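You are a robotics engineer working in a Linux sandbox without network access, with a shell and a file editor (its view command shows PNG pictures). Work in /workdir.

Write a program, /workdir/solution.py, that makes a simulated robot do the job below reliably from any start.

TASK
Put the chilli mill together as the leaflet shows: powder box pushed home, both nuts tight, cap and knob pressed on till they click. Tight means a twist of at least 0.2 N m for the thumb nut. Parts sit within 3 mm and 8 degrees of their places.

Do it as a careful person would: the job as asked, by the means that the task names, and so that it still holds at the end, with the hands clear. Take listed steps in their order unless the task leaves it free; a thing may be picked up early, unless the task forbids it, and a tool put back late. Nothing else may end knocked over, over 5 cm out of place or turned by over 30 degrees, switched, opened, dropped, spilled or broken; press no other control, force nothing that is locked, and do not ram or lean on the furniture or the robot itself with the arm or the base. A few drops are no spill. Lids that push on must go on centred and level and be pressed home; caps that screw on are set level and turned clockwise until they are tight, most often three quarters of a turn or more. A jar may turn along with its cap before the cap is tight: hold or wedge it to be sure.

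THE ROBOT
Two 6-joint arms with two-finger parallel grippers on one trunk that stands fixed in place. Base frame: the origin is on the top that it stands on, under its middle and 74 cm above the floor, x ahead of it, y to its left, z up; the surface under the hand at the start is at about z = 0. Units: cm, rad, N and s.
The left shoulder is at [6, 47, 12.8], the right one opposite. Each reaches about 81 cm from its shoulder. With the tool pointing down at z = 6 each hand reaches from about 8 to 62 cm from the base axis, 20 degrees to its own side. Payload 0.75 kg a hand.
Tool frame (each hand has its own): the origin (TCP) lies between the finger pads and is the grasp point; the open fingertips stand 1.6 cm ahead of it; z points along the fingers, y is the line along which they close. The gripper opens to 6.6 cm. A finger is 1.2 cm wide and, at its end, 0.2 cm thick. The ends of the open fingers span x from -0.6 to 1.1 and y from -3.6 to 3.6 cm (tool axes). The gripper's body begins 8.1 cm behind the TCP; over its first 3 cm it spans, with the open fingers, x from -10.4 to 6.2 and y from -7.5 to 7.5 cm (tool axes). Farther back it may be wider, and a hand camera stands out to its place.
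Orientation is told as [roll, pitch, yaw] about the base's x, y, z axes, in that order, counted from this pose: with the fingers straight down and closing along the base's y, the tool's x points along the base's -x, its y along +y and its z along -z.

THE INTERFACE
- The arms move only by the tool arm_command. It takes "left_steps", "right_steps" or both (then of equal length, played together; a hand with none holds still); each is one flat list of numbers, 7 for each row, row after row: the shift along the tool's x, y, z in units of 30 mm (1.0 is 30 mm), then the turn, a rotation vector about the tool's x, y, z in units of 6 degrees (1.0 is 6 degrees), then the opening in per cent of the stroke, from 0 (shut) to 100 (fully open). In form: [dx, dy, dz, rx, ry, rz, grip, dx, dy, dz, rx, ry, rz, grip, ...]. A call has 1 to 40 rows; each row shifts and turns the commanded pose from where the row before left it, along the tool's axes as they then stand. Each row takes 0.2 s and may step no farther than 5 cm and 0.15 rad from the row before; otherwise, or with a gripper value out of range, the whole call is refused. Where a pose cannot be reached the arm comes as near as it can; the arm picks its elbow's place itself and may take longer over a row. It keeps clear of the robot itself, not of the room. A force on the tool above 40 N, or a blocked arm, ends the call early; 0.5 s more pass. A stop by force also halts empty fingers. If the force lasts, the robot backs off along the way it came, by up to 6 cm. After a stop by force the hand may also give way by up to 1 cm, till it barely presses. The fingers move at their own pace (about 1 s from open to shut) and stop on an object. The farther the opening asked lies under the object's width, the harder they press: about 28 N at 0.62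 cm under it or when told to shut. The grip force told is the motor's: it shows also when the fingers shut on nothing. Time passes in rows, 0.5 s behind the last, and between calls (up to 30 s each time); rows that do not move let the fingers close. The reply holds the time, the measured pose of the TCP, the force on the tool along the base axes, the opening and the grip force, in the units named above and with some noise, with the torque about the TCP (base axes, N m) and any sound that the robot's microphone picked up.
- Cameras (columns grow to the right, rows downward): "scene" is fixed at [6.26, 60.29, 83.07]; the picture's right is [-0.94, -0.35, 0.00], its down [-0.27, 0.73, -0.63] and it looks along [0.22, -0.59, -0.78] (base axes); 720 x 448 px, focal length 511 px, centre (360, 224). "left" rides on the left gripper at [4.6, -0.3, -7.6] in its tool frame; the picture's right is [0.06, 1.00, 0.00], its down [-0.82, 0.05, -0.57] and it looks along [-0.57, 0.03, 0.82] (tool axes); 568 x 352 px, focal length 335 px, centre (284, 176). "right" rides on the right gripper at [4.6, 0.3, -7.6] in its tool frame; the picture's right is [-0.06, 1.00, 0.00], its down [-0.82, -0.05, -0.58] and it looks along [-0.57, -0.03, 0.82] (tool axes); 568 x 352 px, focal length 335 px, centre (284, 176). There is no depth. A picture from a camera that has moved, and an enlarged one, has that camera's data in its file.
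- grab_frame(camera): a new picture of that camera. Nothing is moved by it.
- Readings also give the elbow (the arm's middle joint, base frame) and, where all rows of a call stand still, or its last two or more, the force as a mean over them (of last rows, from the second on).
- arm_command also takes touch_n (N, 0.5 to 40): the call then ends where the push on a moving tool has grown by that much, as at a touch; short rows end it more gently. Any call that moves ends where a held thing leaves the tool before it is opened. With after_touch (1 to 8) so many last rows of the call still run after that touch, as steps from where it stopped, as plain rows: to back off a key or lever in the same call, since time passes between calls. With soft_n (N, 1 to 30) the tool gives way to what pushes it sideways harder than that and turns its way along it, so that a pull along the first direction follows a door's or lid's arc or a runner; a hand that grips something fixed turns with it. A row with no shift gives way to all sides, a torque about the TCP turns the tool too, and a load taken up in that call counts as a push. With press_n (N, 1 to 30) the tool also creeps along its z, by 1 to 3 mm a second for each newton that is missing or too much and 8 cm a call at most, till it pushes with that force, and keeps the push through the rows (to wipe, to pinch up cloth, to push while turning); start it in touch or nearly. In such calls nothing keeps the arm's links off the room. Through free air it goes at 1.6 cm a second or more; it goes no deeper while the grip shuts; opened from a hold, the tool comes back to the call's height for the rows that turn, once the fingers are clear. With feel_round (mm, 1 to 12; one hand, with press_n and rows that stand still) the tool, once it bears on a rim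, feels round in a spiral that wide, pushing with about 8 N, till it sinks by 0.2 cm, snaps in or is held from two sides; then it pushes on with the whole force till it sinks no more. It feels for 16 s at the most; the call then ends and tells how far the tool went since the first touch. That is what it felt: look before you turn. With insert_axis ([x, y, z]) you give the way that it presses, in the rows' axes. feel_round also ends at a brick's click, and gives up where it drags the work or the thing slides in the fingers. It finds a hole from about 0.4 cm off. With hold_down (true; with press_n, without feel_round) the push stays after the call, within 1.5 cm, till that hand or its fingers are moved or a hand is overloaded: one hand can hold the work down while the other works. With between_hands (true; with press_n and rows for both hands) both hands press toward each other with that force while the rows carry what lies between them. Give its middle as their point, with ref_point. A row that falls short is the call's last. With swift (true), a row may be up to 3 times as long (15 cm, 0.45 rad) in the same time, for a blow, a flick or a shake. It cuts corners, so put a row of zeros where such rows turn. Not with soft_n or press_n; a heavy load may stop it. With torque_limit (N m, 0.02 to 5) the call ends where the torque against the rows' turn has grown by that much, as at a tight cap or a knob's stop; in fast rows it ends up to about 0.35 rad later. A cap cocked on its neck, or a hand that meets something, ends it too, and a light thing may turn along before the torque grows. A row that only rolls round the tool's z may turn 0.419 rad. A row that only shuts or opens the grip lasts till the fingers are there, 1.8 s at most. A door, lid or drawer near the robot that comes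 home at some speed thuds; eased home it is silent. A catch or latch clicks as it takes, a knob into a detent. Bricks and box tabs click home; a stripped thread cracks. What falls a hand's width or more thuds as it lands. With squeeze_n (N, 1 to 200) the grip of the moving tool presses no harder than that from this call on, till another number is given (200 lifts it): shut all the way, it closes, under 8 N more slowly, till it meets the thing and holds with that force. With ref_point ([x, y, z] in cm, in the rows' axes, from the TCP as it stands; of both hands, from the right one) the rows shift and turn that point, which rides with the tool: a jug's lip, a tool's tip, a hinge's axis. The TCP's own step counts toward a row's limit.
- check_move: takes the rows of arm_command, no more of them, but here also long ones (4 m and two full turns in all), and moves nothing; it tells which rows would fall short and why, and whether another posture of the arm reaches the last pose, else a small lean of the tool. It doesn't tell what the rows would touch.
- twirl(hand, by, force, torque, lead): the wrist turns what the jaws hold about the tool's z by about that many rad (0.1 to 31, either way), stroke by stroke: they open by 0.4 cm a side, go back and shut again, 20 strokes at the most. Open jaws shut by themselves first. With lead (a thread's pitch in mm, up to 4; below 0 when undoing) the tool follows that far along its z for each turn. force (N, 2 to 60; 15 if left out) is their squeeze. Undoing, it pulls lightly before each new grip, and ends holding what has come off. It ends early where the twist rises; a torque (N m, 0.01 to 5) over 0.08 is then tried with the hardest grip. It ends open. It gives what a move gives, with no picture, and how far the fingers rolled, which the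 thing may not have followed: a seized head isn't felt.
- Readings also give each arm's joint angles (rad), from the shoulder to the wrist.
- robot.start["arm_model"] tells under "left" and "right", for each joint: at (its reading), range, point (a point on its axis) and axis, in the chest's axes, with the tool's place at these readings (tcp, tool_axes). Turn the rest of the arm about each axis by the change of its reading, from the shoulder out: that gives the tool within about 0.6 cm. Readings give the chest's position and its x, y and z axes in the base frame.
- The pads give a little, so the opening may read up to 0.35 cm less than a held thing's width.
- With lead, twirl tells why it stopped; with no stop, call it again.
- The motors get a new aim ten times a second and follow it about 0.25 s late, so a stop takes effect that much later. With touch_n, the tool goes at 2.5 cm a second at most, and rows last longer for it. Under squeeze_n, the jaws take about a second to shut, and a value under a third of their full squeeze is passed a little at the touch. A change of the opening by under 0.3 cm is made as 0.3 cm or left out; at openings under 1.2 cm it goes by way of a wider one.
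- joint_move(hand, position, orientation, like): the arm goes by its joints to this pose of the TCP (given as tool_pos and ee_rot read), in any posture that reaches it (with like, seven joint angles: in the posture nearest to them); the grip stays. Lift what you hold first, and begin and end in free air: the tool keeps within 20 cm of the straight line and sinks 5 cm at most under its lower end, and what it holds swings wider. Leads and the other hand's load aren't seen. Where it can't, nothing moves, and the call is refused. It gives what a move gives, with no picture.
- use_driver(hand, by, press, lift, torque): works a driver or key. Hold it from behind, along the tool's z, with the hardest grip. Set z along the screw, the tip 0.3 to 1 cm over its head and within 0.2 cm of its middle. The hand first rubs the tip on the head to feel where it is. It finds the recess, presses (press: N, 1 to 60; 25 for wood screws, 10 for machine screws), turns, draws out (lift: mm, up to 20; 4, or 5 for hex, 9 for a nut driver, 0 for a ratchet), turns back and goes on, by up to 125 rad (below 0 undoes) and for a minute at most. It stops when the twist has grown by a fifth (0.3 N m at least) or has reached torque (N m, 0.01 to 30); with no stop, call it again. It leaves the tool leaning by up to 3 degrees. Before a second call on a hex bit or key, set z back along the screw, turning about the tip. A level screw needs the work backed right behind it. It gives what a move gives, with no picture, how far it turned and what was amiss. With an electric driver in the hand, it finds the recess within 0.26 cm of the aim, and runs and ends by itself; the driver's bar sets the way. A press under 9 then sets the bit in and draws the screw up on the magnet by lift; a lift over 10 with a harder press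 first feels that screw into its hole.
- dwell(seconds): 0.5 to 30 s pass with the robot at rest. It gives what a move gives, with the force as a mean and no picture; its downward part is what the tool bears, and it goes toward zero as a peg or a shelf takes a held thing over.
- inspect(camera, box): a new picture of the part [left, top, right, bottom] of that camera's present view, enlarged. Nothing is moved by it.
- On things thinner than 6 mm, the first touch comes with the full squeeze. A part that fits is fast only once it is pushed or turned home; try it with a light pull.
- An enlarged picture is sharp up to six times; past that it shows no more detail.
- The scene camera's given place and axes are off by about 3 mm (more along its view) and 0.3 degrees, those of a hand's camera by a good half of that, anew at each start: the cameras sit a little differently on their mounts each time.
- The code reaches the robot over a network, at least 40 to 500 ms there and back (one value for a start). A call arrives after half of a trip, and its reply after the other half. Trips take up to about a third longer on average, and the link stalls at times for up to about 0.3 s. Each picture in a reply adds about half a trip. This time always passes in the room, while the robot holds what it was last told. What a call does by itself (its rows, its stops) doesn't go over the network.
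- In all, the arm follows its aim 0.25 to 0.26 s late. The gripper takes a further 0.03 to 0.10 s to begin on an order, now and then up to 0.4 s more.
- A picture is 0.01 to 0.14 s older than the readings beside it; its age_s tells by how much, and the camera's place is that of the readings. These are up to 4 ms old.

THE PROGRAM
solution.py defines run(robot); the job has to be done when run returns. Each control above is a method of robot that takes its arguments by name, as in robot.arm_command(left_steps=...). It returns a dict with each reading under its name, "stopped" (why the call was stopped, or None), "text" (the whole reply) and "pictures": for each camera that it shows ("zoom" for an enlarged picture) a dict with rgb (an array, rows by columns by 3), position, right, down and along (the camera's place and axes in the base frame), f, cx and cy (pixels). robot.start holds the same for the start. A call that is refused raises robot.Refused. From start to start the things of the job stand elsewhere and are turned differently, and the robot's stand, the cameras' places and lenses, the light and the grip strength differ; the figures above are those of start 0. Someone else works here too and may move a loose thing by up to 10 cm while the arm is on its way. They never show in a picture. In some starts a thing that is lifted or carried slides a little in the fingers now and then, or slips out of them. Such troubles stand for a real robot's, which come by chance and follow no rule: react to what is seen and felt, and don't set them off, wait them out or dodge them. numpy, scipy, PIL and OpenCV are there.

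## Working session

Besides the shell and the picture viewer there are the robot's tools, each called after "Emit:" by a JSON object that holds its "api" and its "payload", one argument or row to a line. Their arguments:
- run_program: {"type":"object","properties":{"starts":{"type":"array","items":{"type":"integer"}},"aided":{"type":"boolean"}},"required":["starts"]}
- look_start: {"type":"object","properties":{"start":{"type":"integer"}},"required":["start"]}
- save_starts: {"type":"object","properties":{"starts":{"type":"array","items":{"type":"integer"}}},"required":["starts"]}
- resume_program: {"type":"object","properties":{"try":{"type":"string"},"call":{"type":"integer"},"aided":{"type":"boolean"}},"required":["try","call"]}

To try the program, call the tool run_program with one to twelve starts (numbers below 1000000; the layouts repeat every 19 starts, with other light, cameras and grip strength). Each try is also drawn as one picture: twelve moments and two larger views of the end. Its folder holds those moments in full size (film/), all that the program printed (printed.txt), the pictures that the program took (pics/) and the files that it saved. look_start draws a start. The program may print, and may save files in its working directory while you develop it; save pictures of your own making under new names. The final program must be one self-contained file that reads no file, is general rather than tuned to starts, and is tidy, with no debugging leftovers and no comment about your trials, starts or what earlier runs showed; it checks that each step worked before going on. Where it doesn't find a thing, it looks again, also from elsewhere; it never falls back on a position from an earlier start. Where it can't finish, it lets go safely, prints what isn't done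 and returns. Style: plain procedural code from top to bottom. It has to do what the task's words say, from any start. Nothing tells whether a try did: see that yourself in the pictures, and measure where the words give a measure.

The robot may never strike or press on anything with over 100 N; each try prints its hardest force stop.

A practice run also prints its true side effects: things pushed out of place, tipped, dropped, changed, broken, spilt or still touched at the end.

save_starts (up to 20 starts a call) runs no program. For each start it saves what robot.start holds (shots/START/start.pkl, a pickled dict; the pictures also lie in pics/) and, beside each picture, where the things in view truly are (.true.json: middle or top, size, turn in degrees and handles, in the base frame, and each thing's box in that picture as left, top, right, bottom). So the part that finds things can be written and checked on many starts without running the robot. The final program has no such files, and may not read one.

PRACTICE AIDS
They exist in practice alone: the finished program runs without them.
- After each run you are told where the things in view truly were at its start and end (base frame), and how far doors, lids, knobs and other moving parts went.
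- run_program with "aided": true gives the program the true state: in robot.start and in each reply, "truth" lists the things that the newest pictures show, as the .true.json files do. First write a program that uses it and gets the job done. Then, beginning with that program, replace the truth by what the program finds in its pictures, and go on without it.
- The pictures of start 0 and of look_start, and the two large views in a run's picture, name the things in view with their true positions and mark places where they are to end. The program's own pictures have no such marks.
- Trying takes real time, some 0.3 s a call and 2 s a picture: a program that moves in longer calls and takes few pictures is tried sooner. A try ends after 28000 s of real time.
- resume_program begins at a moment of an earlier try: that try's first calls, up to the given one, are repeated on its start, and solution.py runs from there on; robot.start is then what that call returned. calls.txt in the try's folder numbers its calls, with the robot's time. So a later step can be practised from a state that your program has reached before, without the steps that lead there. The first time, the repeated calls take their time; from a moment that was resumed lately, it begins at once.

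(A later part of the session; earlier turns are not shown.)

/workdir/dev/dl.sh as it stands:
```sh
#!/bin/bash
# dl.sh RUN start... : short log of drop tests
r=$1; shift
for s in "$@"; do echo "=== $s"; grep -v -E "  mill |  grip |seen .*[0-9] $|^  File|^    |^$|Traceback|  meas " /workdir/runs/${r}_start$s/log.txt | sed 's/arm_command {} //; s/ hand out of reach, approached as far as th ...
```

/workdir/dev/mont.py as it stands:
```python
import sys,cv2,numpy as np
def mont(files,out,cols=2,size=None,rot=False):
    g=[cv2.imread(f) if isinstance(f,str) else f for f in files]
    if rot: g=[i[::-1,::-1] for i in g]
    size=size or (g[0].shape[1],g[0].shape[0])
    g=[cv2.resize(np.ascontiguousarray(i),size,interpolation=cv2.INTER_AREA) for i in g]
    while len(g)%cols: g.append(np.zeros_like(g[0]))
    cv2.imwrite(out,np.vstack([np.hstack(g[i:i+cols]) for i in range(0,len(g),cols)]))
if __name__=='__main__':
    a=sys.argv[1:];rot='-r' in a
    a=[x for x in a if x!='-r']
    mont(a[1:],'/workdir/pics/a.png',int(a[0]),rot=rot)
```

```bash
cd /workdir && cat src/80* src/90*
```

```text
# ---------------------------------------------------------------- the steps of the leaflet

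# For each part that goes on from above: the height over its seat at which it is first measured, the fits that it
# passes on its way down (height, width of the search, turn of the search), and the height at which it is let go.
WAYS_DOWN = {
    "spindle": (4.2, [(1.6, 0.25, 0)], -0.1),
    "ring": (3.5, [(0.8, 0.25, 0)], 0.1),
    "hopper": (4.5, [(1.3, 0.25, 0)], -0.05),
    "bar": (6.7, [(5.75, 0.25, 0), (4.35, 0.15, 0), (2.75, 0.15, 0)], -0.05),
    "nut": (2.8, [(1.15, 0.25, 0)], 0.35),
    "spacer": (6.0, [(5.05, 0.25, 0), (3.65, 0.15, 0), (2.05, 0.15, 0)], 0.0),
    "crank": (4.0, [(3.0, 0.25, 0), (1.6, 0.06, 0.2)], 0.0),
    "cap": (2.5, [(1.45, 0.25, 0)], 0.45),
    "knob": (4.0, [(2.0, 0.25, 0)], 0.55),
}
STUDS = 1.85                                # how high the studs stand over the posts
ROLL_END = 2.7                              # how far the last joint turns either way in a stroke
NUT_GAP = 3.5                               # at this opening the fingers clear both the nut and the spindle
TIGHT = 0.22                                # N m as read: what the task asks, and the wrist's own friction
BOX_CORNER = np.array([3.6, 5.8, 0.0])      # the corner of the box that goes in first


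def onto_studs(hand, seat):
    """Lower the bar along the spindle till both studs are in its holes; one that misses tips the bar in the fingers."""
    for wide in (0.0, 0.14, 0.28):
        sink(hand, seat, STUDS + 0.15, 0.35, 0.3, 0.04)
        spiral = [above(hand, shifted(seat, wide * share * heading(13 * share)) @ frame(yaw=wide / 8 * np.sin(19 * share)),
                        STUDS + 0.1 - 0.65 * share) for share in np.linspace(0, 1, 30 if wide else 3)]
        nudge(hand, spiral, foot(hand), RUBBING if wide else FINE, 0.05, rest=1)
        if gauge(hand) and height_over(hand, seat) + POST_X * abs(held_pose(hand)[2, 0]) < STUDS - 0.12:
            return True
        slide(hand, above(hand, seat, STUDS + 0.9), 0.5)
        gauge(hand)
    return False


def go_down(hand, name, seat):
    """Measure the held part over its seat and lower it through its fits; tells whether it went through them all."""
    near, fits, rest = WAYS_DOWN[kind_of(name)]
    if abs(height_over(hand, seat) - near) > 0.6:
        slide(hand, above(hand, seat, near), 1.5)
    insist(gauge(hand) or gauge(hand), "the %s is not seen in the hand" % name)
    sink(hand, seat, fits[0][0] + 0.7, 0.5, 0.3, 0.015)
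    insist(gauge(hand) or gauge(hand), "the %s is not seen in the hand" % name)
    if not all(enter(hand, seat, mouth, wide, swing) for mouth, wide, swing in fits):
        return False
    if name == "bar" and not onto_studs(hand, seat):
        return False
    lower(hand, seat, rest)
    return True


def lift_off(hand, height):
    """Draw the held part straight up till its foot is that high over the table."""
    relax(hand)
    draw(hand, max(height - held_pose(hand)[2, 3], 0.3) * UP, 0.8)


def lies_home(hand, name, seat):
    """Whether the lowered part, still in the fingers, is down and level."""
    gauge(hand)
    return height_over(hand, seat) < WAYS_DOWN[kind_of(name)][2] + 0.55 and tilt_of(held_pose(hand)) < 0.1


def put_on(hand, name, seat):
    """Lower the part that hangs over the mill into its place, with a new start if it catches while it is held.

    The crank is tried at other turns too, as the spindle's square may stand at any; tells the seat that was taken."""
    for spin in (0, 0, 0.4, -0.4, 0.78, 0.2, -0.2, 0.6, -0.6, 0) if name == "crank" else (0, 0, 0, 0):
        turned = seat @ frame(yaw=spin)
        home = go_down(hand, name, turned) and (kind_of(name) == "nut" or lies_home(hand, name, turned))
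        if home or not holds(hand, state["arms"][hand]["held"]["width"]):
            return turned
        lift_off(hand, seat[2, 3] + WAYS_DOWN[kind_of(name)][0])
    raise Trouble("the %s does not go into its place" % name)


def leave(hand, name):
    return let_go(hand, PARTS[kind_of(name)]["width"] + (0.8 if name == "ring" else 1.3), -6.5 * tool(hand)[:3, 2])


def take_again(hand, held, grip):
    """Take hold of a part on the mill once more, with the tool at this pose."""
    slide(hand, within_reach(hand, along(grip, -2.5)), 1.5)
    creep(hand, grip, way=grip[:3, 2], gaps=(1.6, 0.8, 0.3, 0.0), within=0.1)
    set_fingers(hand, 0, squeeze_n=200)
    state["arms"][hand]["held"] = held
    insist(holds(hand, held["width"]), "the %s is not in its place" % held["name"])


def fit_loose(hand, name, proud=0.0):
    """Lay a part in its place, or up to `proud` over it; tells its seat and where the hand let go."""
    seat = take(hand, name)
    held = dict(state["arms"][hand]["held"])
    bring(hand, name, seat)
    for _ in range(3):
        seat = put_on(hand, name, seat)
        release = leave(hand, name)
        if seated(hand, name, seat, proud):
            return seat, release
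        pose = place_of(hand, name, shifted(seat, (proud / 2 + 0.5) * UP))
        take_again(hand, dict(held), release if pose is None else mill_place() @ pose @ inverse(held["pose"]))
        lift_off(hand, seat[2, 3] + WAYS_DOWN[kind_of(name)][0])
    raise Trouble("the %s does not stay in its place" % name)


def box_at(hand, depth, height, aside=0.0, yaw=0.0):
    """The tool's pose that holds the box, nose down a little, with a far corner that deep in the mill and that far aside."""
    corner = frame((BOX_CORNER[0] + aside, FACE_Y + depth, 1.6 + height), turn(yaw * UP) @ turn([-0.03, 0, 0]))
    return tool_for(hand, mill_place() @ corner @ frame(-BOX_CORNER))


def start_box(hand):
    """Feed the held box into its opening, or draw it out again; tells whether it went in.

    It is set on the ledge askew, goes in with one corner, is laid against that side of the opening and is straightened."""
    slide(hand, box_at(hand, -2.4, 1.1, -0.45, 0.16), 1.0)
    insist(gauge(hand) or gauge(hand), "the box is not seen in the hand")
    corner = carry(state["arms"][hand]["held"]["pose"], BOX_CORNER)
    creep(hand, box_at(hand, -0.45, 1.1, -0.45, 0.16), corner, mill_place()[:3, 1], gaps=(1.1, 0.5, 0.0), within=0.12)
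    for stop in ((-0.45, -0.25, -0.45, 0.16), (0.65, -0.25, -0.45, 0.16), (0.65, -0.25, 0.6, 0.16),
                 (1.1, -0.2, 0.5, 0.08), (2.4, -0.15, 0.1, 0.0)):
        slide(hand, box_at(hand, *stop), 0.4)
    if gauge(hand) and carry(inverse(mill_place()) @ held_pose(hand), BOX_CORNER * (0, 1, 0))[1] > FACE_Y + 1.4:
        return True
    draw(hand, -5 * mill_place()[:3, 1] + 0.2 * UP, 0.8)
    return False


def push_box(hand):
    """Push the box home with a fingertip on either side of its knob, and look whether it is there."""
    def pushing(depth):
        return mill_place() @ hand_pose((0, FACE_Y - 0.6 + depth, 3.9), np.pi / 2, 0.6) @ frame((0.3, 0, -1.5))

    travel(hand, pushing(-6.5), 12, opening=3.4)
    slide(hand, pushing(-0.6), 1.0)
    for depth in (-0.3, 0.0, 0.3, 0.6):
        follow(hand, [pushing(depth)], allow=FINE)
    draw(hand, -6 * tool(hand)[:3, 2], 2.5)
    slide(hand, mill_place() @ hand_pose((0, FACE_Y - 8, 14), np.pi / 2, 0.25), opening=STROKE)
    axes = np.kron(np.eye(2), mill_place()[:3, :3])
    sliding = axes @ spread((0.05, 0.5, 0.02), (0.004, 0.004, 0.01)) @ axes.T
    views = both_views(hand)
    found = measure(views, "box", mill_place() @ SEATS["box"], sliding)
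    return found["share"] > 0.33 and (inverse(mill_place()) @ found["pose"])[1, 3] > SEATS["box"][1, 3] - 0.2


def fit_box(hand, name):
    seat = take(hand, name)
    travel(hand, box_at(hand, -4.5, 1.6, -0.45, 0.16), 10)
    insist(start_box(hand) or start_box(hand), "the box does not go into the mill")
    slide(hand, box_at(hand, 5.4, -0.15), 1.0)
    leave(hand, name)
    state["fitted"][name] = seat
    insist(any(push_box(hand) for _ in range(3)), "the box is not home")


def shift_grip(hand, nut, roll_to):
    """Let go of the nut, roll the wrist back above it and set the fingers round it anew, by sight; tells where it is."""
    set_fingers(hand, NUT_GAP)
    draw(hand, nut + 3.7 * UP - tool(hand)[:3, 3], 1.0)
    roll(hand, roll_to - state["arms"][hand]["joints"][5], NUT_GAP)
    seen = seen_at(look(hand), "nut", frame(nut), 0.4, 0.25)
    nut = nut if seen is None else seen[:3, 3]
    creep(hand, hand_pose(nut + 2.05 * UP, facing(tool(hand))), gaps=(0.9, 0.3, 0.0), within=0.12, give=0.025, beyond=0.2)
    return nut


def tighten(hand):
    """Turn the nut on in small steps with the hardest grip; tells the greatest twist that it has taken."""
    twists = [0.0]
    while len(twists) < 13 and twists[-1] < 0.35:
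        twists.append(roll(hand, 0.04, 0, squeeze_n=200)[hand + "_moment"][2])
    return np.sort(twists)[-2:].mean()


def screw_down(hand, name, seat):
    """Run the nut down its stud in long strokes of the wrist and tighten it; tells the twist that it has taken."""
    arm, twists, stiff = state["arms"][hand], [], False
    nut, arm["held"] = held_pose(hand)[:3, 3], None
    relax(hand)
    for stroke in range(18):
        nut = shift_grip(hand, nut, 0.0 if stiff else -ROLL_END)
        twist = tighten(hand) if stiff else 0.0
        if twist > 0.14:
            twists.append(twist)
            if twist > 0.29 or len(twists) == 3:
                break
            roll(hand, 0.4, 0, squeeze_n=200)
            continue
        reply = roll(hand, ROLL_END - arm["joints"][5], 0, squeeze_n=14, torque_limit=0.12)
        stiff = bool(reply["stopped"]) or reply[hand + "_moment"][2] > 0.14 or stroke > 8
        if holds(hand, PARTS["nut"]["width"]):
            state["fitted"][name] = seat
        elif name not in state["fitted"]:
            break
    return max(twists, default=0.0)


def fit_nut(hand, name):
    seat = take(hand, name)
    bring(hand, name, seat)
    put_on(hand, name, seat)
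    twist = screw_down(hand, name, seat)
    leave(hand, name)
    insist(twist > TIGHT and seated(hand, name, seat), "the %s is not tight" % name)


def point_crank(hand):
    """Turn the crank by its hub till it points to the mill's back."""
    fitted = state["fitted"]
    for turns_left in range(4, -1, -1):
        found = measure(both_views(hand), "crank", mill_place() @ fitted["crank"], spread(0.08, (0.035, 0.035, 0.12)))
        fitted["crank"] = inverse(mill_place()) @ found["pose"]
        miss = wrap(yaw_of(SEATS["crank"]) - yaw_of(fitted["crank"]))
        if found["share"] > 0.35 and abs(miss) < (0.035 if turns_left > 2 else 0.07 if turns_left else 0.11):
            return
        if found["share"] > 0.35 and turns_left:
            hub = mill_place() @ hand_pose(SEATS["crank"][:3, 3] + 2.2 * UP, yaw_of(fitted["crank"]) + np.pi)
            travel(hand, within_reach(hand, shifted(hub, 4.5 * UP)), 0, opening=4.0)
            if creep(hand, hub, gaps=(2.8, 1.5, 0.6, 0.0), within=0.1) < 0.4:
                roll(hand, -miss, 0, squeeze_n=14)
                fitted.update({name: frame(yaw=miss) @ fitted[name] for name in ("crank", "knob") if name in fitted})
            let_go(hand, 3.6, 5 * UP)
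    raise Trouble("the crank does not point to the mill's back")


def fit_crank(hand, name):
    fit_loose(hand, name)
    point_crank(hand)


def set_on_pin(hand, name):
    """Set a part that has to be pressed home on its pin, and note where the shut fingertips would meet its top."""
    seat, release = fit_loose(hand, name, 0.8)
    top = seat[2, 3] + 0.25 + SHAPES[name][0]["profile"][:, 1].max()
    state["touches"][name] = hand_pose((*release[:2, 3], top + FINGERTIP), facing(release))
    return seat


def press(hand, name):
    """Set the shut fingertips on a part and press ever harder; tells whether it has clicked."""
    touch, clicks = state["touches"][name], state["clicks"]
    travel(hand, within_reach(hand, shifted(touch, 2.2 * UP)), 0)
    set_fingers(hand, 0)
    creep(hand, touch, (0, 0, FINGERTIP), gaps=(0.9, 0.4, 0.0))
    for _ in range(28):
        if state["clicks"] > clicks or state["reading"]["stopped"]:
            break
        nudge(hand, [frame((*touch[:2, 3], tool(hand)[2, 3] - 0.3), touch[:3, :3])], (0, 0, FINGERTIP), rest=1)
    relax(hand)
    draw(hand, touch[:3, 3] + 2.8 * UP - tool(hand)[:3, 3], 1.0)
    set_fingers(hand, STROKE)
    return state["clicks"] > clicks


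def fit_cap(hand, name):
    clicks = state["clicks"]
    seat = set_on_pin(hand, name)
    clicked = state["clicks"] > clicks or any(press(hand, name) for _ in range(3))
    insist(clicked and seated(hand, name, seat), "the cap has not clicked home")


def squeeze_knob(hand, seat):
    """Press the knob home between a finger on its top and one under the crank; tells whether it has clicked.

    Pressed from above alone, the crank would lever the cap off."""
    clicks, knob = state["clicks"], carry(mill_place() @ seat, 0.4 * UP)
    approach = yaw_of(mill_place()) - np.pi / 2 + 0.6
    grip = hand_pose(1.5 * UP, approach, np.pi / 2) @ frame(yaw=np.pi / 2) @ PAD
    level = along(shifted(grip, knob), -7)
    upright = hand_pose(level[:3, 3] + 8.5 * UP, approach - np.pi / 2)
    way = line(upright, shifted(level, 5 * UP)) + line(shifted(level, 5 * UP), level)
    travel(hand, within_reach(hand, upright), 0, opening=STROKE)
    follow(hand, way)
    for _ in range(3):
        seen = seen_at(look(hand), "knob", frame(knob), 0.7, 0.7, 0.04)
        if seen is not None:
            slide(hand, along(shifted(grip, seen[:3, 3]), -3.5), 1.5)
            seen = seen_at(look(hand), "knob", seen, 0.25, 0.25, 0.04)
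        if seen is not None:
            creep(hand, shifted(grip, seen[:3, 3]), way=grip[:3, 2], gaps=(2.4, 1.5, 0.7, 0.0), within=0.08)
            play(hand, [], opening=0, rest=4, squeeze_n=200)
            set_fingers(hand, STROKE)
        draw(hand, ((level[:3, 3] - tool(hand)[:3, 3]) @ grip[:3, 2]) * grip[:3, 2], 1.5)
        if state["clicks"] > clicks:
            break
    follow(hand, way[::-1] + [within_reach(hand, upright)])
    return state["clicks"] > clicks


def fit_knob(hand, name):
    point_crank(hand)
    clicks, pops = state["clicks"], state["pops"]
    seat = set_on_pin(hand, name)
    clicked = state["clicks"] > clicks or squeeze_knob(hand, seat) or any(press(hand, name) for _ in range(2))
    insist(clicked, "the knob has not clicked home")
    insist(state["pops"] == pops or any(press(hand, "cap") for _ in range(3)), "the cap has come loose")
    travel(hand, within_reach(hand, shifted(state["touches"]["cap"], 5.5 * UP)), 0, opening=STROKE)
    point_crank(hand)
    insist(seated(hand, name, seat_of(name)), "the knob is not in its place")


# ---------------------------------------------------------------- the whole job

# The parts in the leaflet's order, each with its step and the point of the mill that the other hand watches meanwhile.
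STEPS = [
    ("box", fit_box, (0, -6, 6)),
    ("spindle", fit_loose, (0, 0, 11)),
    ("ring", fit_loose, (0, 0, 11)),
    ("hopper", fit_loose, (0, 0, 11)),
    ("bar", fit_loose, (0, 0, 15)),
    ("first nut", fit_nut, (0, 0, 15)),
    ("second nut", fit_nut, (0, 0, 15)),
    ("spacer", fit_loose, (0, 0, 15)),
    ("crank", fit_crank, (0, 0, 17)),
    ("cap", fit_cap, (0, 0, 17)),
    ("knob", fit_knob, (0, 0, 17)),
]


def put_back(hand):
    """Lay what the hand holds back where it was taken from."""
    held = state["arms"][hand]["held"]
    if held and holds(hand, held["width"]):
        if np.linalg.norm(held_pose(hand)[:2, 3] - mill_place()[:2, 3]) < 9:
            lift_off(hand, SEATS[held["name"]][2, 3] + PARTS[kind_of(held["name"])].get("over", 0) + SAG)
        travel(hand, tool_for(hand, shifted(held["from"], 2.5 * UP)), max(tool(hand)[2, 3], 10), step=2.5)
        creep(hand, tool_for(hand, held["from"]), foot(hand), gaps=(1.8, 1.0, 0.4, 0.0))
    if held:
        leave(hand, held["name"])


def do_step(name, step, point):
    hand = PARTS[kind_of(name)]["hand"]
    for tries_left in (3, 2, 1, 0):
        try:
            if "spindle" not in state["fitted"]:
                place_mill()
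            if state["watcher"] != (other(hand), point):
                watch_mill(other(hand), point)
            return step(hand, name)
        except Trouble:
            state["upset"].add(kind_of(name))
            put_back(hand)
            if not tries_left or name in state["fitted"]:
                raise


def run(robot):
    set_up(robot)
    to_do = list(STEPS)
    try:
        survey()
        while to_do:
            do_step(*to_do[0])
            to_do.pop(0)
        print("The mill is put together.")
    except (Trouble, robot.Refused) as trouble:
        print("Stopped: %s. Not done: %s." % (trouble, ", ".join(step[0] for step in to_do)))
    for hand in HANDS:
        try:
            put_back(hand)
            make_room(hand)
        except (Trouble, robot.Refused) as trouble:
            print("The %s hand is not clear: %s." % (hand, trouble))
```

```bash
cd /workdir && cat dev/hooks.py && cat dev/d1.py && cat dev/k3.py && cat dev/src.py && W=140 dev/dl.sh 055 4 | head -70
```

```text
# ================= development hooks =================
import pickle, time, traceback, os
np.set_printoptions(precision=2,suppress=True,linewidth=200)
LOG=open('log.txt','a'); _t0=time.time(); _n=[0]
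def note(*a):
    print('%4d %5.0f'%(_n[0],state['reading']['clock'] if state else 0),*a,file=LOG,flush=True)
def show(T):
    if T is None: return 'None'
    if T[2,2]<0: return '<%.2f %.2f %.2f y%.1f t%.1f>'%(*T[:3,3],np.degrees(np.arctan2(-T[0,1],T[1,1])),np.degrees(tilt_of(T)))
    return '(%.2f %.2f %.2f y%.1f t%.1f)'%(*T[:3,3],np.degrees(yaw_of(T)),np.degrees(tilt_of(T)))
def overlay(view,items,gap=4):
    im=np.ascontiguousarray(view['rgb'][...,::-1]).copy()
    cs,_=cv2.findContours(view['covered'],cv2.RETR_LIST,cv2.CHAIN_APPROX_SIMPLE);cv2.drawContours(im,cs,-1,(255,100,0),1)
    for i,(sh,T,oth) in enumerate(items):
        e=visible_edges(view,sh,T,oth,gap=gap)
        for a in e['pixels']: im[int(a[1]),int(a[0])]=[(0,255,0),(255,255,0),(255,0,255),(0,255,255)][i%4]
    return im
TRUTH={};NUTS=[]
NAMES={'mill':'chilli mill','box':'powder box','spindle':'burr spindle','ring':'ring burr','hopper':'brass hopper','bar':'red bridge bar','nut':'thumb nut','spacer':'white spacer','crank':'black crank','cap':'domed cap','knob':'wooden crank knob','stand':'burr spindle'}
class Spy:
    def __init__(s,r): s.r=r; s.start=r.start; s.Refused=r.Refused; s.keep(r.start)
    def keep(s,o):
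        n=[t for t in o.get('truth',[]) if t['name']=='thumb nut']
        if n: NUTS[:]=n
        for t in o.get('truth',[]): TRUTH[t['name']]=dict(t,n=_n[0])
    def __getattr__(s,k):
        def f(**a):
            _n[0]+=1
            o=getattr(s.r,k)(**a); s.keep(o)
            ex=[l[:400].replace('the commanded pose','cp').replace('the force on the tool','force') for l in o['text'].split('\n') if l and not l.startswith(('clock','left_','right_','chest','taken','left joints','right joints','stops so far')) and 'times; it has' not in l]
            if (o['stopped'] or ex) and 'torque grew' not in str(ex): note('   !',k,{x:(np.round(y,2).tolist() if not isinstance(y,str) else y) for x,y in a.items() if 'steps' not in x},[e[:110] for e in ex],repr(o['stopped'])[:60])
            return o
        return f
def truth(n):
    n=kind_of(n);t=TRUTH.get(NAMES.get(n,n))
    if n=='nut': return [(t['centre'],t['yaw'],t['tilt']) for t in NUTS]
    return t and (t['centre'],t['yaw'],t['tilt'],t['foot_top_z'],'@%d'%t['n'])
def rel(n):
    m=TRUTH.get('chilli mill');n=kind_of(n)
    ts=NUTS if n=='nut' else [TRUTH.get(NAMES[n])]
    if not m or not ts or not ts[0]: return ''
    M=inverse(frame(m['centre'][:2]+[0],yaw=np.radians(m['yaw'])))
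    return 'REL '+' '.join('%s y%d t%d z%s'%(carry(M,t['centre'])[:2],wrap(t['yaw']-m['yaw'],360),t['tilt'],t['foot_top_z']) for t in ts)
_fit=fit;_hv=hand_view;LAST=[]
def flush(keep=0):
    while len(LAST)>keep:
        v=LAST.pop(0);cv2.imwrite('o%04d.jpg'%v['n'],overlay(dict(v,camera=np.eye(4)),v['items'][-4:]),[1,92])
def hand_view(h,p):
    flush(2);v=_hv(h,p);v['n']=_n[0];v['items']=[];LAST.append(v)
    pickle.dump(({k:v[k] for k in ('camera','tool','hand','white','covered')},{k:p[k] for k in ('rgb','f','cx','cy')},dict(TRUTH),state['arms'][h]['held'],dict(state['fitted']),mill_place(),state['arms'][h]['width']),open('v%04d.pkl'%_n[0],'wb'))
    return v
def fit(views,shape,guess,doubt,others=lambda v:()):
    f=_fit(views,shape,guess,doubt,others);f['moved']=twist_between(guess,f['pose'])
    for v in views:
        C=inverse(v['camera']);v['last']=f
        v['items']=[i for i in v['items'] if i[0][0] is not shape[0]]+[(shape,C@f['pose'],[(s,C@T) for s,T in others(v)])]
    return f
_sm=sight_mill
def sight_mill(view,learning=True):
    p=_sm(view,learning);f=view.get('last')
    if learning or view.get('sur',9)>2: note('  mill',view['hand'][0],'%.2f %d s%.1f'%(f['share'],f['count'],view.get('sur',0)),f['moved'][:3],show(p),TRUTH and truth('mill')[:2] if 'chilli mill' in TRUTH else '')
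    return p
def save(tag):
    keep={k:v for k,v in state.items() if k not in('robot','reading')}
    pickle.dump((keep,_n[0],TRUTH),open('state_%s.pkl'%tag,'wb'));note('SAVED',tag)
def restore(robot,path):
    keep,n,T=pickle.load(open(path,'rb'));state.clear();state.update(keep,robot=robot);state.setdefault('clicks',0);state.setdefault('pops',0);state.setdefault('watcher',None);state.setdefault('touches',{});state.setdefault('upset',set());_n[0]=n;TRUTH.update(T);take_reading(robot.start)

def inm(T): return show(inverse(mill_place())@T) if T is not None else None
_an=anchor
def anchor(view):
    c=view['camera'].copy();r=_an(view);f=view['last'];view['an']='%.2f/%d'%(f['share'],f['count']);return r
_me=measure;MEAS=[]
def measure(views,name,guess,doubt):
    f=_me(views,name,guess,doubt);MEAS.append('%.2f/%d %s'%(f['share'],f['count'],inm(f['pose'])));MEAS[:]=MEAS[-2:];f['views']=views;VIEWS[:]=views
    if not GAUGING[0]: note('  meas',name,inm(guess),'->',MEAS[-1],rel(name),' '.join(v['hand'][0]+v.get('an','') for v in views))
    return f
_ga=gauge;GAUGING=[0];VIEWS=[]
def gauge(h):
    b=inm(held_pose(h));n=state['arms'][h]['held']['name'];GAUGING[0]=1
    r=_ga(h);GAUGING[0]=0;note('  gauge',n,b,'->',*MEAS,rel(n),' '.join(v['hand'][0]+v.get('an','') for v in VIEWS));return r
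def st(tag,h):
    note(tag,inm(held_pose(h)) if state['arms'][h]['held'] else inm(tool(h)),state['reading'].get(h+'_mean force',state['reading'][h+'_force']),state['arms'][h]['width'])
_fm=fit_mill
def fit_mill(view,slack=0.):
    f=_fm(view,slack);view['sur']=f['surprise'];return f
_pl=play;TRACE=[0]
def play(h,path,*a,**k):
    q0=state['arms'][h]['joints'];r=_pl(h,path,*a,**k)
    if TRACE[0] and len(path):
        A=state['arms'][h];M=mill_place()[:3,:3];t=twist_between(forward(h,path[-1]+joint_offsets(h))[0],tool(h))
        note('      .',inm(held_pose(h) if A['held'] else tool(h)),'e',t[:3]@M,'A' if np.all(k.get('allow',1)==1) else 'f','dq',((path[-1]-q0)*1000).round().astype(int)[1:5],'miss',((A['joints']-path[-1])*1000).round().astype(int)[1:5],'lag',(A['lag']*1000).round().astype(int)[1:3],r[h+'_force'][2])
    return r
_bg=best_grip
def best_grip(h,name,P,pts,failed):
    g,s,c=_bg(h,name,P,pts,failed)
    if failed!=(): note('  grip',name,show(P),truth(name),show(P@g),'cost %.1f crowd %.1f'%(c,crowding(P@g,PARTS[kind_of(name)]['width']+1.6,pts)))
    return g,s,c
_sa=seen_at
def seen_at(v,k,g,a,b,tilt=None):
    P=_sa(v,k,g,a,b,tilt);note('    seen',k,show(v['last']['pose']),'%.2f'%rating(v,k,v['last']),'' if P is not None else 'NOT THERE');return P
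_gr=grasp
SHUT=[0,0]
def grasp(h,name,P,g,w):
    SHUT[:]=0,0;r=_gr(h,name,P,g,w);note('  grasp',name,w,r,'shut %.2f short %.2f'%tuple(SHUT));return r
_cr=creep
def creep(*a,**k):
    SHUT[1]=_cr(*a,**k);return SHUT[1]
_en=enter
def enter(h,seat,mouth,*a,**k):
    n=_n[0];r=_en(h,seat,mouth,*a,**k);st('  enter %.2f %s in %d calls'%(mouth,r,_n[0]-n),h);return r
_lo=lower
def lower(h,*a):
    _lo(h,*a);st('  lowered',h)
_ro=roll
def roll(h,a,o,**k):
    r=_ro(h,a,o,**k)
    if o==0: ROLLS.append('%.2f:%.2f%s'%(a,r[h+'_moment'][2],'S' if r['stopped'] else '')+('/%d'%r[h+'_finger_force'] if ROLLS and ROLLS[-1][:4]!='0.04' else '')+(' z%.1f'%tool(h)[2,3] if a>.1 else ''))
    return r
ROLLS=[];_sd=screw_down
def screw_down(h,name,seat):
    ROLLS.clear();r=_sd(h,name,seat);note('  screw','%.2f'%r,' '.join(ROLLS));return r
_os=onto_studs
def onto_studs(h,seat):
    r=_os(h,seat);st('  studs %s'%r,h);return r
_sq=squeeze_knob
def squeeze_knob(h,seat):
    TRACE[0]=1;r=_sq(h,seat);TRACE[0]=0;note('  squeeze',r,rel('cap'),rel('knob'));return r
_sf=set_fingers
def set_fingers(h,o,**k):
    if TRACE[0]: note('    fingers',state['arms'][h]['width'],state['reading'][h+'_finger_force'],state['reading'][h+'_force'])
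    w=_sf(h,o,**k)
    if o==0: SHUT[0]=w
    return w
_ta=take_again
def take_again(*a):
    note('  AGAIN');return _ta(*a)
_lf=lift_off
def lift_off(*a):
    note('  LIFTOFF');return _lf(*a)
_sb=start_box
def start_box(h):
    r=_sb(h);note('  start_box',r);return r
_ds=do_step
def do_step(name,*a):
    try: _ds(name,*a)
    finally: note('==',name,rel(name)[:60] if 'nut' not in name else rel(name))
    save(name.replace(' ','_'))
_pb=put_back
def put_back(h):
    if 'Trouble' in traceback.format_exc(): note('TROUBLE',traceback.format_exc().strip().split('\n')[-1])
    _pb(h)
def pose_txt(P): return 'None' if P is None else '(%.1f %.1f %.1f roll %.2f pitch %.2f xyaw %.0f)'%(*P[:3,3],np.arctan2(P[2,1],P[2,2]),np.arcsin(P[2,0]),np.degrees(np.arctan2(P[1,0],P[0,0])))
_ft=fit_thing;CAND=[]
def fit_thing(v,k,g,*a):
    f=_ft(v,k,g,*a);CAND.append((v,k,g,f));del CAND[:-20];return f
_sp=spot
def spot(v,k,*a,**kw):
    CAND.clear();P=_sp(v,k,*a,**kw)
    if kw.get('fallen'):
        b={}
        for _,_,g,f in CAND: r='%.1f'%np.arctan2(g[2,1],g[2,2]);b[r]=max(b.get(r,0),rating(v,k,f))
        note('  spot',k,pose_txt(P),' '.join('%s:%.2f'%x for x in b.items()),truth(k))
    return P
_lb=lay_better
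def lay_better(h,name,view,P,pts,failed):
    note('  LAY',name,pose_txt(P),' '.join('%.1f'%(awkwardness(h,P@m[0],m[1],pts,failed)+m[3]) for m in moves_for(kind_of(name),P)))
    return _lb(h,name,view,P,pts,failed)
_run=run
def run(robot):
    try: _run(Spy(robot))
    except Exception: note(traceback.format_exc());print('CRASH')
    flush()
PLAN={(33.5,11.62):[('first nut',1,1.3,1),('spacer',1,1.1,0)],
      (34.55,7.73):[('cap',1,1.2,0),('spacer',0,1.0,0),('bar',0,.4,0),('knob',1,1.0,0)],
      (35.14,5.17):[('crank',0,1.1,1),('bar',1,.3,0)],
      (33.98,10.17):[('crank',0,1.6,0),('cap',0,1.1,0),('crank',1,.7,0)],
      (34.82,6.77):[('ring',0,1.3,0),('spindle',0,.3,0)],
      (33.26,12.3):[('spindle',1,.5,0)]}
def drop(h,axis,angle,z):
    """tilt the hand about its x (0) or y (1) and open it"""
    now=tool(h);tray=state['things'][h+' tray'][:3,3]
    at=now[:3,3]+.3*(tray-now[:3,3]);up=frame((*at[:2],z+5),now[:3,:3])
    slide(h,shifted(now,(z+5-now[2,3])*UP));slide(h,up)
    ways=[up@frame(axes=turn(s*angle*np.eye(3)[axis])) for s in (1,-1)]
    def bad(P):
        q=state['arms'][h]['joints']
        for X in line(up,P): q=solve(h,X,q)
        R=state['arms'][h]['range'];return np.maximum(R[:,0]+.1-q,q-R[:,1]+.1).clip(0).sum()*10+max(0,.3-q[4])+max(0,stretch(h,P)-57)+max(0,25-stretch(h,P))+max(0,-P[2,2]*0+P[2,2]*.1)+(np.linalg.norm(carry(P,(0,0,-12))[:2]-mill_place()[:2,3])<20)*3
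    P=min(ways,key=bad);slide(h,P,1.8);slide(h,shifted(P,-5*UP));set_fingers(h,STROKE);state['arms'][h]['held']=None
    slide(h,P);slide(h,up)
EXCL=[];_sp2=spot
def spot(v,k,allowed=clear_of_mill,*a,**kw):
    if kw.get('fallen') and k=='nut': return _sp2(v,k,lambda s:allowed(s)&(np.linalg.norm(s[:,:2]-EXCL[0],axis=1)>2.5),*a,**kw)
    return _sp2(v,k,allowed,*a,**kw)
def flip(h,name):
    global moves_for
    kind=kind_of(name);view,P=search_for(h,kind);pts=neighbours(h,name,view,P)
    r=roll_of(kind,P)
    if abs(abs(r)-np.pi/2)>.1: return note('NO FLIP',r)
    keep=moves_for;pin,w,_=TUMBLES[kind][r];side=np.sign(r)
    def rev(k,pose):
        if abs(abs(roll_of(k,pose))-np.pi/2)>.1: return keep(k,pose)
        return [(pin[0]@frame(axes=turn([-r,0,0]))@hand_pose((0,0,0),-np.pi/2*(side if l>0 else -side),l)@PAD@frame((0,0,-1.)),w,r+side*1.42,0) for l in(.8,-.58)]
    moves_for=rev
    try: note('FLIPPED',lay_better(h,name,view,P,pts,[]))
    finally: moves_for=keep
def run(robot):
    robot=Spy(robot);set_up(robot)
    plan=PLAN[min(PLAN,key=lambda k:np.hypot(*(np.array(k)-robot.start['left_tool_pos'][:2])))]
    survey();place_mill()
    for name,axis,angle,over in plan:
        h=PARTS[kind_of(name)]['hand']
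        try:
            if name=='spindle': watch_mill('right',(0,0,11))
            else: make_room(other(h))
            take(h,name)
            if 'nut' in name: look(h);EXCL[:]=[min(NUTS,key=lambda t:t['centre'][2])['centre'][:2]]
            drop(h,axis,angle,12 if name=='spindle' else 11 if angle>1.4 or name=='hopper' else 9)
            state['upset'].add(kind_of(name));save('dropped_'+kind_of(name))
            if over: flip(h,name)
            if name=='spindle':
                fit_loose(h,name);note('== FITTED',rel(name));save('spindle')
                if len(plan)==1:
                    for st_ in STEPS:
                        if st_[0] in('bar','spacer','crank'): do_step(*st_)
            else: take(h,name);look(h);note('== TAKEN',name,truth(name));put_back(h)
        except Exception: note(traceback.format_exc())
    flush()
from src import *
import time
keep,n,T=pickle.load(open('/workdir/runs/054_start5/state_dropped_spindle.pkl','rb'));state.update(keep)
ims=[];k='spindle'
for n in (73,75,78,82,86,88,98):
    v=lv('054_start5',n);t=time.time()
    gs=scan(v,SHAPES[k],PAINTS[k],lying(k,1.67),np.arange(32)*np.pi/16,clear_of_mill,4);out=[]
    for g in gs:
        f=fit_thing(v,k,g,.55,.3);P=f['pose'];out.append((rating(v,k,f),likeness(v,SHAPES[k],P),f['share'],paint_share(v,SHAPES[k],PAINTS[k],P),P,f['count']))
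    out.sort(key=lambda o:-o[0]);print(n,'%.1fs'%(time.time()-t),' | '.join('%.2f l%.2f s%.2f p%.2f n%d %s'%(*o[:4],o[5],middle_of(k,o[4])[:2]) for o in out[:3]))
    ims.append(overlay(v,[(SHAPES[k],o[4]) for o in out[:1]]))
v=lv('054_start5',80);f=fit_thing(v,k,P78 if 0 else frame((33.3,23.3,2.0),yaw=np.radians(88))@frame(axes=turn([1.57,0,0])),.6,.3);print(f['share'],likeness(v,SHAPES[k],f['pose']));ims.append(overlay(v,[(SHAPES[k],f['pose'])]))
mont([ims[i] for i in (0,2,3,5,6,7)],'/workdir/pics/a.png',2,rot=True)
import glob,pickle,sys
for _f in sorted(glob.glob('/workdir/src/*.py')): exec(compile(open(_f).read(),_f,'exec'))
np.set_printoptions(precision=2,suppress=True,linewidth=200)
np.seterr(all='ignore')
from mont import mont
def campose(p): return frame(p['position'],square_up(np.stack([p['right'],p['down'],p['along']],1)))
def overlay(view,items,k=1,gap=3):
    im=cv2.resize(np.ascontiguousarray(view['rgb'][...,::-1]),None,fx=k,fy=k,interpolation=cv2.INTER_CUBIC)
    cs,_=cv2.findContours(view['covered'],cv2.RETR_LIST,cv2.CHAIN_APPROX_SIMPLE);cv2.drawContours(im,[c*k for c in cs],-1,(255,100,0),1)
    for i,(sh,T) in enumerate(items):
        e=visible_edges(view,sh,T,[it for j,it in enumerate(items) if j!=i],gap=gap)
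        for a in e['pixels']: im[int(a[1]*k),int(a[0]*k)]=[(0,255,0),(255,255,0),(255,0,255),(0,255,255)][i%4]
    return im
def lv(run,n):
    import glob
    d=glob.glob('/workdir/runs/%s*'%run)[0]
    k,p,T,held,fitted,M,w=pickle.load(open('%s/v%04d.pkl'%(d,n),'rb'))
    v=make_view(p,k['camera']);v.update(k,truth=T,held=held,fitted=fitted,mill=M,width=w);return v
def show(T):
    return '(%.2f %.2f %.2f y%.1f t%.1f)'%(*T[:3,3],np.degrees(yaw_of(T)),np.degrees(tilt_of(T)))
def refine(make,p0,vp,doubt,rounds=4,prior=.15):
    """fit shape parameters p (dict) over views [(view,pose,others)]"""
    p=dict(p0);keys=list(p);vp=[list(x) for x in vp]
    for r in range(rounds):
        N=np.eye(len(keys))/prior**2;b=-N@np.array([p[k]-p0[k] for k in keys]);sh=make(p);shares=[]
        for x in vp:
            v,P=x[0],x[1];oth=x[2] if len(x)>2 else ()
            f=fit([v],sh,P,doubt,lambda v:oth);P=x[1]=f['pose'];shares.append(f['share'])
            e=visible_edges(v,sh,P,oth,gap=3);miss,cl=snap(v,e,5 if r<2 else 3)
            A=np.einsum('ni,nij->nj',e['normals'],pixel_motion(v,e['points'],P[:3,3]));B=[]
            near=carry(inverse(P),v['camera'][:3,3]);loc=carry(inverse(P),e['points'])
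            from scipy.spatial import cKDTree
            def cloud(s): 
                q=[edges_of(so,near,.01) for so in s if so['weight']>0];return np.vstack([a for a,_ in q]),np.vstack([a for _,a in q])
            for k in keys:
                c,t=cloud(make({**p,k:p[k]+.02}));i=cKDTree(c).query(loc)[1];d=c[i]-loc;d-=t[i]*(d*t[i]).sum(1)[:,None]
                B.append(((project(v,carry(P,loc+d))-e['pixels'])*e['normals']).sum(1)/.02)
            B=np.array(B).T;w=e['weights']*cl/(1+(miss/(2.5 if r<2 else 1))**2)**2
            H=np.linalg.inv(A.T@(w[:,None]*A)+np.linalg.inv(doubt));AB=A.T@(w[:,None]*B)
            N+=B.T@(w[:,None]*B)-AB.T@H@AB;b+=B.T@(w*miss)-AB.T@H@(A.T@(w*miss))
        d=np.linalg.solve(N,b)
        for k,x in zip(keys,d): p[k]+=x
    sd=np.sqrt(np.diag(np.linalg.inv(N)))
    print(' '.join('%s=%.3f(%.3f)'%(k,p[k],s) for k,s in zip(keys,sd)),np.array(shares))
    return p,vp
=== 4
  71   108   grasp ring 4.2 True shut 4.10 short 0.10
  78   124 SAVED dropped_ring
  80   129   spot ring (28.1 31.5 0.2 roll -0.00 xyaw 0) 0.0:1.72 1.6:1.01 ([28.6, 31.3, 1.5], -145.0, 0)
  83   132   spot ring (28.3 31.4 0.2 roll -0.00 xyaw -0) 0.0:1.88 1.6:0.72 ([28.6, 31.3, 1.5], -145.0, 0)
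  85   140     seen ring (28.27 31.50 0.19 y-0.0 t0.5) 0.00 NOT THERE
  85   140   grasp ring 4.2 None shut 0.00 short 0.00
  87   146   spot ring (25.5 37.4 0.3 roll 0.00 xyaw 0) 0.0:1.54 1.6:0.66 ([26.2, 37.2, 1.5], -142.0, 0)
  90   149   spot ring (25.8 37.4 0.2 roll -0.00 xyaw -0) 0.0:1.84 1.6:0.75 ([26.2, 37.2, 1.5], -142.0, 0)
  97   159    ! ["left: row 1 (row 1: the arm would meet the robot's body; s"] None
  98   160    ! ["left: row 1 (row 1: the arm would meet the robot's body; s"] None
 101   165   grasp ring 4.2 False shut 0.00 short 1.80
 103   169   spot ring (25.6 37.4 0.3 roll 0.00 xyaw 0) 0.0:1.56 1.6:1.19 ([26.2, 37.2, 1.5], -142.0, 0)
 106   172   spot ring (25.8 37.4 0.3 roll -0.00 xyaw -0) 0.0:1.86 1.6:0.90 ([26.2, 37.2, 1.5], -142.0, 0)
 120   194   grasp ring 4.2 True shut 4.06 short -0.15
 121   194 == TAKEN ring ([26.1, 37.2, 4.8], -141.0, 0)
 147   234   grasp spindle 0.9 True shut 0.79 short -0.04
 154   244 SAVED dropped_spindle
 156   247   spot spindle (38.4 19.4 2.0 roll 1.66 xyaw -150) 0.0:1.01 1.7:0.89 ([35.2, 24.9, 1.3], -130.0, 96)
 159   250   spot spindle None 0.0:0.36 1.7:0.65 ([35.2, 24.9, 1.3], -130.0, 96)
 161   254   spot spindle (37.9 19.3 2.0 roll 1.68 xyaw -154) 0.0:1.16 1.7:1.12 ([35.2, 24.9, 1.3], -130.0, 96)
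 164   258   spot spindle None 0.0:0.33 1.7:0.68 ([35.2, 24.9, 1.3], -130.0, 96)
 166   262   spot spindle (38.0 19.0 1.9 roll 1.68 xyaw -153) 0.0:0.50 1.7:1.17 ([35.2, 24.9, 1.3], -130.0, 96)
 169   267   spot spindle None 0.0:0.33 1.7:0.67 ([35.2, 24.9, 1.3], -130.0, 96)
 171   271   spot spindle None 0.0:1.10 1.7:0.84 ([35.2, 24.9, 1.3], -130.0, 96)
 173   275   spot spindle None 0.0:0.33 1.7:0.38 ([35.2, 24.9, 1.3], -130.0, 96)
 175   280   spot spindle (35.9 12.7 2.0 roll 1.67 xyaw 90) 0.0:1.09 1.7:0.87 ([35.2, 24.9, 1.3], -130.0, 96)
 178   284   spot spindle None 0.0:0.35 1.7:0.59 ([35.2, 24.9, 1.3], -130.0, 96)
 180   288   spot spindle None 0.0:0.86 1.7:0.76 ([35.2, 24.9, 1.3], -130.0, 96)
 182   294   spot spindle None 0.0:0.47 1.7:0.55 ([35.2, 24.9, 1.3], -130.0, 96)
 184   298   spot spindle None 0.0:0.49 1.7:0.84 ([35.2, 24.9, 1.3], -130.0, 96)
<run_path>.Trouble: the spindle was not found
```

```bash
cd /workdir && W=140 dev/dl.sh 055 5 | head -50; ls runs/055_start4 | head -80 | tr '\n' ' '; cat dev/ov.py; cat dev/mont.py
```

```text
=== 5
  69    93   grasp spindle 0.9 True shut 0.78 short -0.10
  76   104 SAVED dropped_spindle
  78   106   spot spindle (33.9 23.3 2.0 roll 1.58 xyaw 87) 0.0:0.71 1.7:1.19 ([39.8, 23.6, 1.8], -93.0, 91)
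  81   110   spot spindle (33.7 23.4 2.1 roll 1.58 xyaw 87) 0.0:1.09 1.7:1.35 ([39.8, 23.6, 1.8], -93.0, 91)
  81   110   LAY spindle (33.7 23.4 2.1 roll 1.58 xyaw 87) 18.0 5.5 9.3 16.3 4.0 3.5 20.3 8.4 8.0 19.3 7.0 5.7 18.7 9.2 9.6
  94   128   grasp spindle 0.9 True shut 0.78 short 0.02
 107   148   spot spindle (31.1 39.0 1.9 roll 1.68 xyaw 95) 0.0:0.73 1.7:0.96 ([36.9, 39.9, 1.4], -84.0, 96)
 110   151   spot spindle (31.1 38.9 2.0 roll 1.68 xyaw 95) 1.7:1.18 ([36.9, 39.9, 1.4], -84.0, 96)
 114   158     seen spindle <31.04 39.40 2.12 y-100.5 t86.1> 0.54 NOT THERE
 114   158   grasp spindle 0.9 None shut 0.00 short 0.00
 116   162   spot spindle (31.2 39.0 1.9 roll 1.69 xyaw 95) 0.0:0.74 1.7:0.97 ([36.9, 39.9, 1.4], -84.0, 96)
 119   165   spot spindle (31.1 38.9 2.1 roll 1.66 xyaw 95) 1.7:1.18 ([36.9, 39.9, 1.4], -84.0, 96)
 132   180   grasp spindle 0.9 False shut 0.00 short 0.59
 134   183   spot spindle (31.2 39.0 1.9 roll 1.72 xyaw 95) 0.0:0.70 1.7:0.91 ([36.9, 39.9, 1.4], -84.0, 96)
 137   187   spot spindle (31.1 38.9 2.0 roll 1.68 xyaw 95) 1.7:1.12 ([36.9, 39.9, 1.4], -84.0, 96)
 151   203   grasp spindle 0.9 False shut 0.00 short 0.56
 153   206   spot spindle (31.1 39.0 2.0 roll 1.69 xyaw 95) 0.0:0.77 1.7:0.89 ([36.8, 39.9, 1.4], -84.0, 96)
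 156   210   spot spindle (31.1 38.9 2.0 roll 1.67 xyaw 95) 1.7:1.09 ([36.8, 39.9, 1.4], -84.0, 96)
 156   210   LAY spindle (31.1 38.9 2.0 roll 1.67 xyaw 95) inf inf inf 32.1 58.0 9.5 43.4 40.3 inf 48.0 46.6 19.0 31.8 32.9 31.3
 160   218     seen spindle <31.07 39.53 2.02 y-84.3 t83.7> 0.46 NOT THERE
 160   218   grasp spindle 0.9 None shut 0.00 short 0.00
 162   222   spot spindle (31.1 39.0 2.0 roll 1.68 xyaw 95) 0.0:0.77 1.7:0.88 ([36.8, 39.9, 1.4], -84.0, 96)
 165   226   spot spindle (31.1 38.9 2.2 roll 1.67 xyaw 95) 1.7:1.14 ([36.8, 39.9, 1.4], -84.0, 96)
 169   232     seen spindle <31.07 38.78 2.11 y-89.2 t82.8> 0.68 NOT THERE
 169   232   grasp spindle 0.9 None shut 0.00 short 0.00
 171   235   spot spindle (31.1 39.0 1.9 roll 1.71 xyaw 95) 0.0:0.73 1.7:0.94 ([36.8, 39.9, 1.4], -84.0, 96)
 174   239   spot spindle (31.2 38.9 1.9 roll 1.68 xyaw 95) 1.7:1.12 ([36.8, 39.9, 1.4], -84.0, 96)
 174   239   LAY spindle (31.2 38.9 1.9 roll 1.68 xyaw 95) inf inf inf 34.8 62.9 10.5 39.7 40.2 inf 46.0 46.5 20.9 28.0 29.9 29.9
 178   246     seen spindle <31.04 39.64 1.89 y-87.6 t82.6> 0.56 NOT THERE
 178   246   grasp spindle 0.9 None shut 0.00 short 0.00
 180   250   spot spindle (31.1 39.0 1.9 roll 1.70 xyaw 95) 0.0:0.71 1.7:0.97 ([36.8, 39.9, 1.4], -84.0, 96)
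 183   254   spot spindle (31.1 38.9 2.0 roll 1.68 xyaw 95) 1.7:1.18 ([36.8, 39.9, 1.4], -84.0, 96)
 197   269   grasp spindle 0.9 True shut 0.81 short 0.40
 203   278   gauge spindle (-0.10 0.13 10.50 y138.8 t0.3) -> 0.42/28 (-0.06 0.09 10.55 y138.7 t0.3) 0.67/43 (0.02 0.05 10.93 y138.3 t0.8) RE
 210   283   gauge spindle (0.13 0.03 8.48 y138.6 t0.4) -> 0.59/52 (0.11 0.13 8.43 y138.7 t0.5) 0.65/58 (0.10 0.39 8.43 y139.1 t2.2) REL [ 0
 214   287   enter 1.60 True in 4 calls (0.01 0.20 7.53 y138.9 t0.2) [1.7, -1.5, 1.9] 0.81
 216   289   lowered (0.05 0.44 6.28 y139.2 t0.6) [2.6, -1.1, 10.8] 0.81
 218   289   gauge spindle (0.05 0.44 6.28 y139.2 t0.6) -> 0.54/86 (0.03 0.21 6.27 y139.2 t0.4) 0.56/86 (-0.01 -0.11 6.20 y138.3 t2.1) REL [
 224   295 == FITTED REL [0. 0.] y-52 t0 z[6.1, 19.5]
 224   295 SAVED spindle
 245   322   grasp bar 2.4 True shut 2.35 short -0.06
 251   329   gauge bar (0.15 -0.14 20.14 y-180.0 t0.3) -> 0.59/131 (0.11 -0.08 20.08 y179.8 t0.9) 0.63/139 (0.15 -0.07 20.11 y179.8 t2.0) RE
 254   331   gauge bar (-0.10 -0.05 20.08 y179.7 t0.4) -> 0.60/134 (-0.03 -0.03 20.16 y179.8 t0.4) 0.64/142 (0.02 -0.01 20.19 y179.7 t2.1) R
 257   334   enter 5.75 True in 3 calls (-0.10 -0.01 19.13 y-179.9 t0.3) [2.7, 14.2, 3.1] 2.35
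 261   338   enter 4.35 True in 4 calls (0.02 0.08 17.88 y-179.8 t0.3) [4.0, 13.8, 2.8] 2.35
 266   342   enter 2.75 True in 5 calls (0.06 0.07 16.07 y179.9 t0.4) [2.5, 10.6, 0.8] 2.35
 271   344   gauge bar (-0.07 -0.02 15.77 y-180.0 t1.4) -> 0.52/108 (0.08 -0.07 15.89 y-179.8 t1.5) 0.57/118 (0.15 -0.06 15.89 y-179.6 t1.9)
 274   346   gauge bar (-0.15 0.20 16.95 y-179.9 t0.5) -> 0.49/102 (0.14 0.07 17.04 y-179.7 t0.3) 0.52/110 (0.24 0.08 17.04 y-179.7 t0.4) RE
 281   357   gauge bar (0.01 -0.03 15.91 y179.7 t0.9) -> 0.49/102 (0.30 0.01 15.91 y180.0 t1.1) 0.49/104 (0.34 -0.00 15.91 y179.9 t2.1) REL 
calls.txt film film.png log.txt o0000.jpg o0002.jpg o0004.jpg o0006.jpg o0008.jpg o0010.jpg o0012.jpg o0014.jpg o0016.jpg o0018.jpg o0020.jpg o0022.jpg o0024.jpg o0031.jpg o0033.jpg o0035.jpg o0037.jpg o0039.jpg o0041.jpg o0043.jpg o0045.jpg o0047.jpg o0049.jpg o0053.jpg o0055.jpg o0057.jpg o0059.jpg o0080.jpg o0082.jpg o0083.jpg o0085.jpg o0087.jpg o0089.jpg o0090.jpg o0092.jpg o0094.jpg o0103.jpg o0105.jpg o0106.jpg o0108.jpg o0110.jpg o0121.jpg o0131.jpg o0133.jpg o0135.jpg o0137.jpg o0156.jpg o0158.jpg o0159.jpg o0161.jpg o0163.jpg o0164.jpg o0166.jpg o0168.jpg o0169.jpg o0171.jpg o0173.jpg o0175.jpg o0177.jpg o0178.jpg o0180.jpg o0182.jpg o0184.jpg pics printed.txt solution.py state_dropped_ring.pkl state_dropped_spindle.pkl v0000.pkl v0002.pkl v0004.pkl v0006.pkl v0008.pkl v0010.pkl v0012.pkl v0014.pkl import sys,glob,os
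from mont import mont
# ov.py [run] n1 n2 ... : montage of overlays
a=sys.argv[1:];d=sorted(glob.glob('/workdir/runs/*'))[-1]
if a and '_' in a[0]: d='/workdir/runs/'+a.pop(0)
fs=[d+'/o%04d.jpg'%int(x) for x in a] if a else sorted(glob.glob(d+'/o*.jpg'))[-9:]
print([os.path.basename(f) for f in fs]);mont(fs,'/workdir/pics/a.png',3 if len(fs)>4 else 2,rot=True)
import sys,cv2,numpy as np
def mont(files,out,cols=2,size=None,rot=False):
    g=[cv2.imread(f) if isinstance(f,str) else f for f in files]
    if rot: g=[i[::-1,::-1] for i in g]
    size=size or (g[0].shape[1],g[0].shape[0])
    g=[cv2.resize(np.ascontiguousarray(i),size,interpolation=cv2.INTER_AREA) for i in g]
    while len(g)%cols: g.append(np.zeros_like(g[0]))
    cv2.imwrite(out,np.vstack([np.hstack(g[i:i+cols]) for i in range(0,len(g),cols)]))
if __name__=='__main__':
    a=sys.argv[1:];rot='-r' in a
    a=[x for x in a if x!='-r']
    mont(a[1:],'/workdir/pics/a.png',int(a[0]),rot=rot)
```

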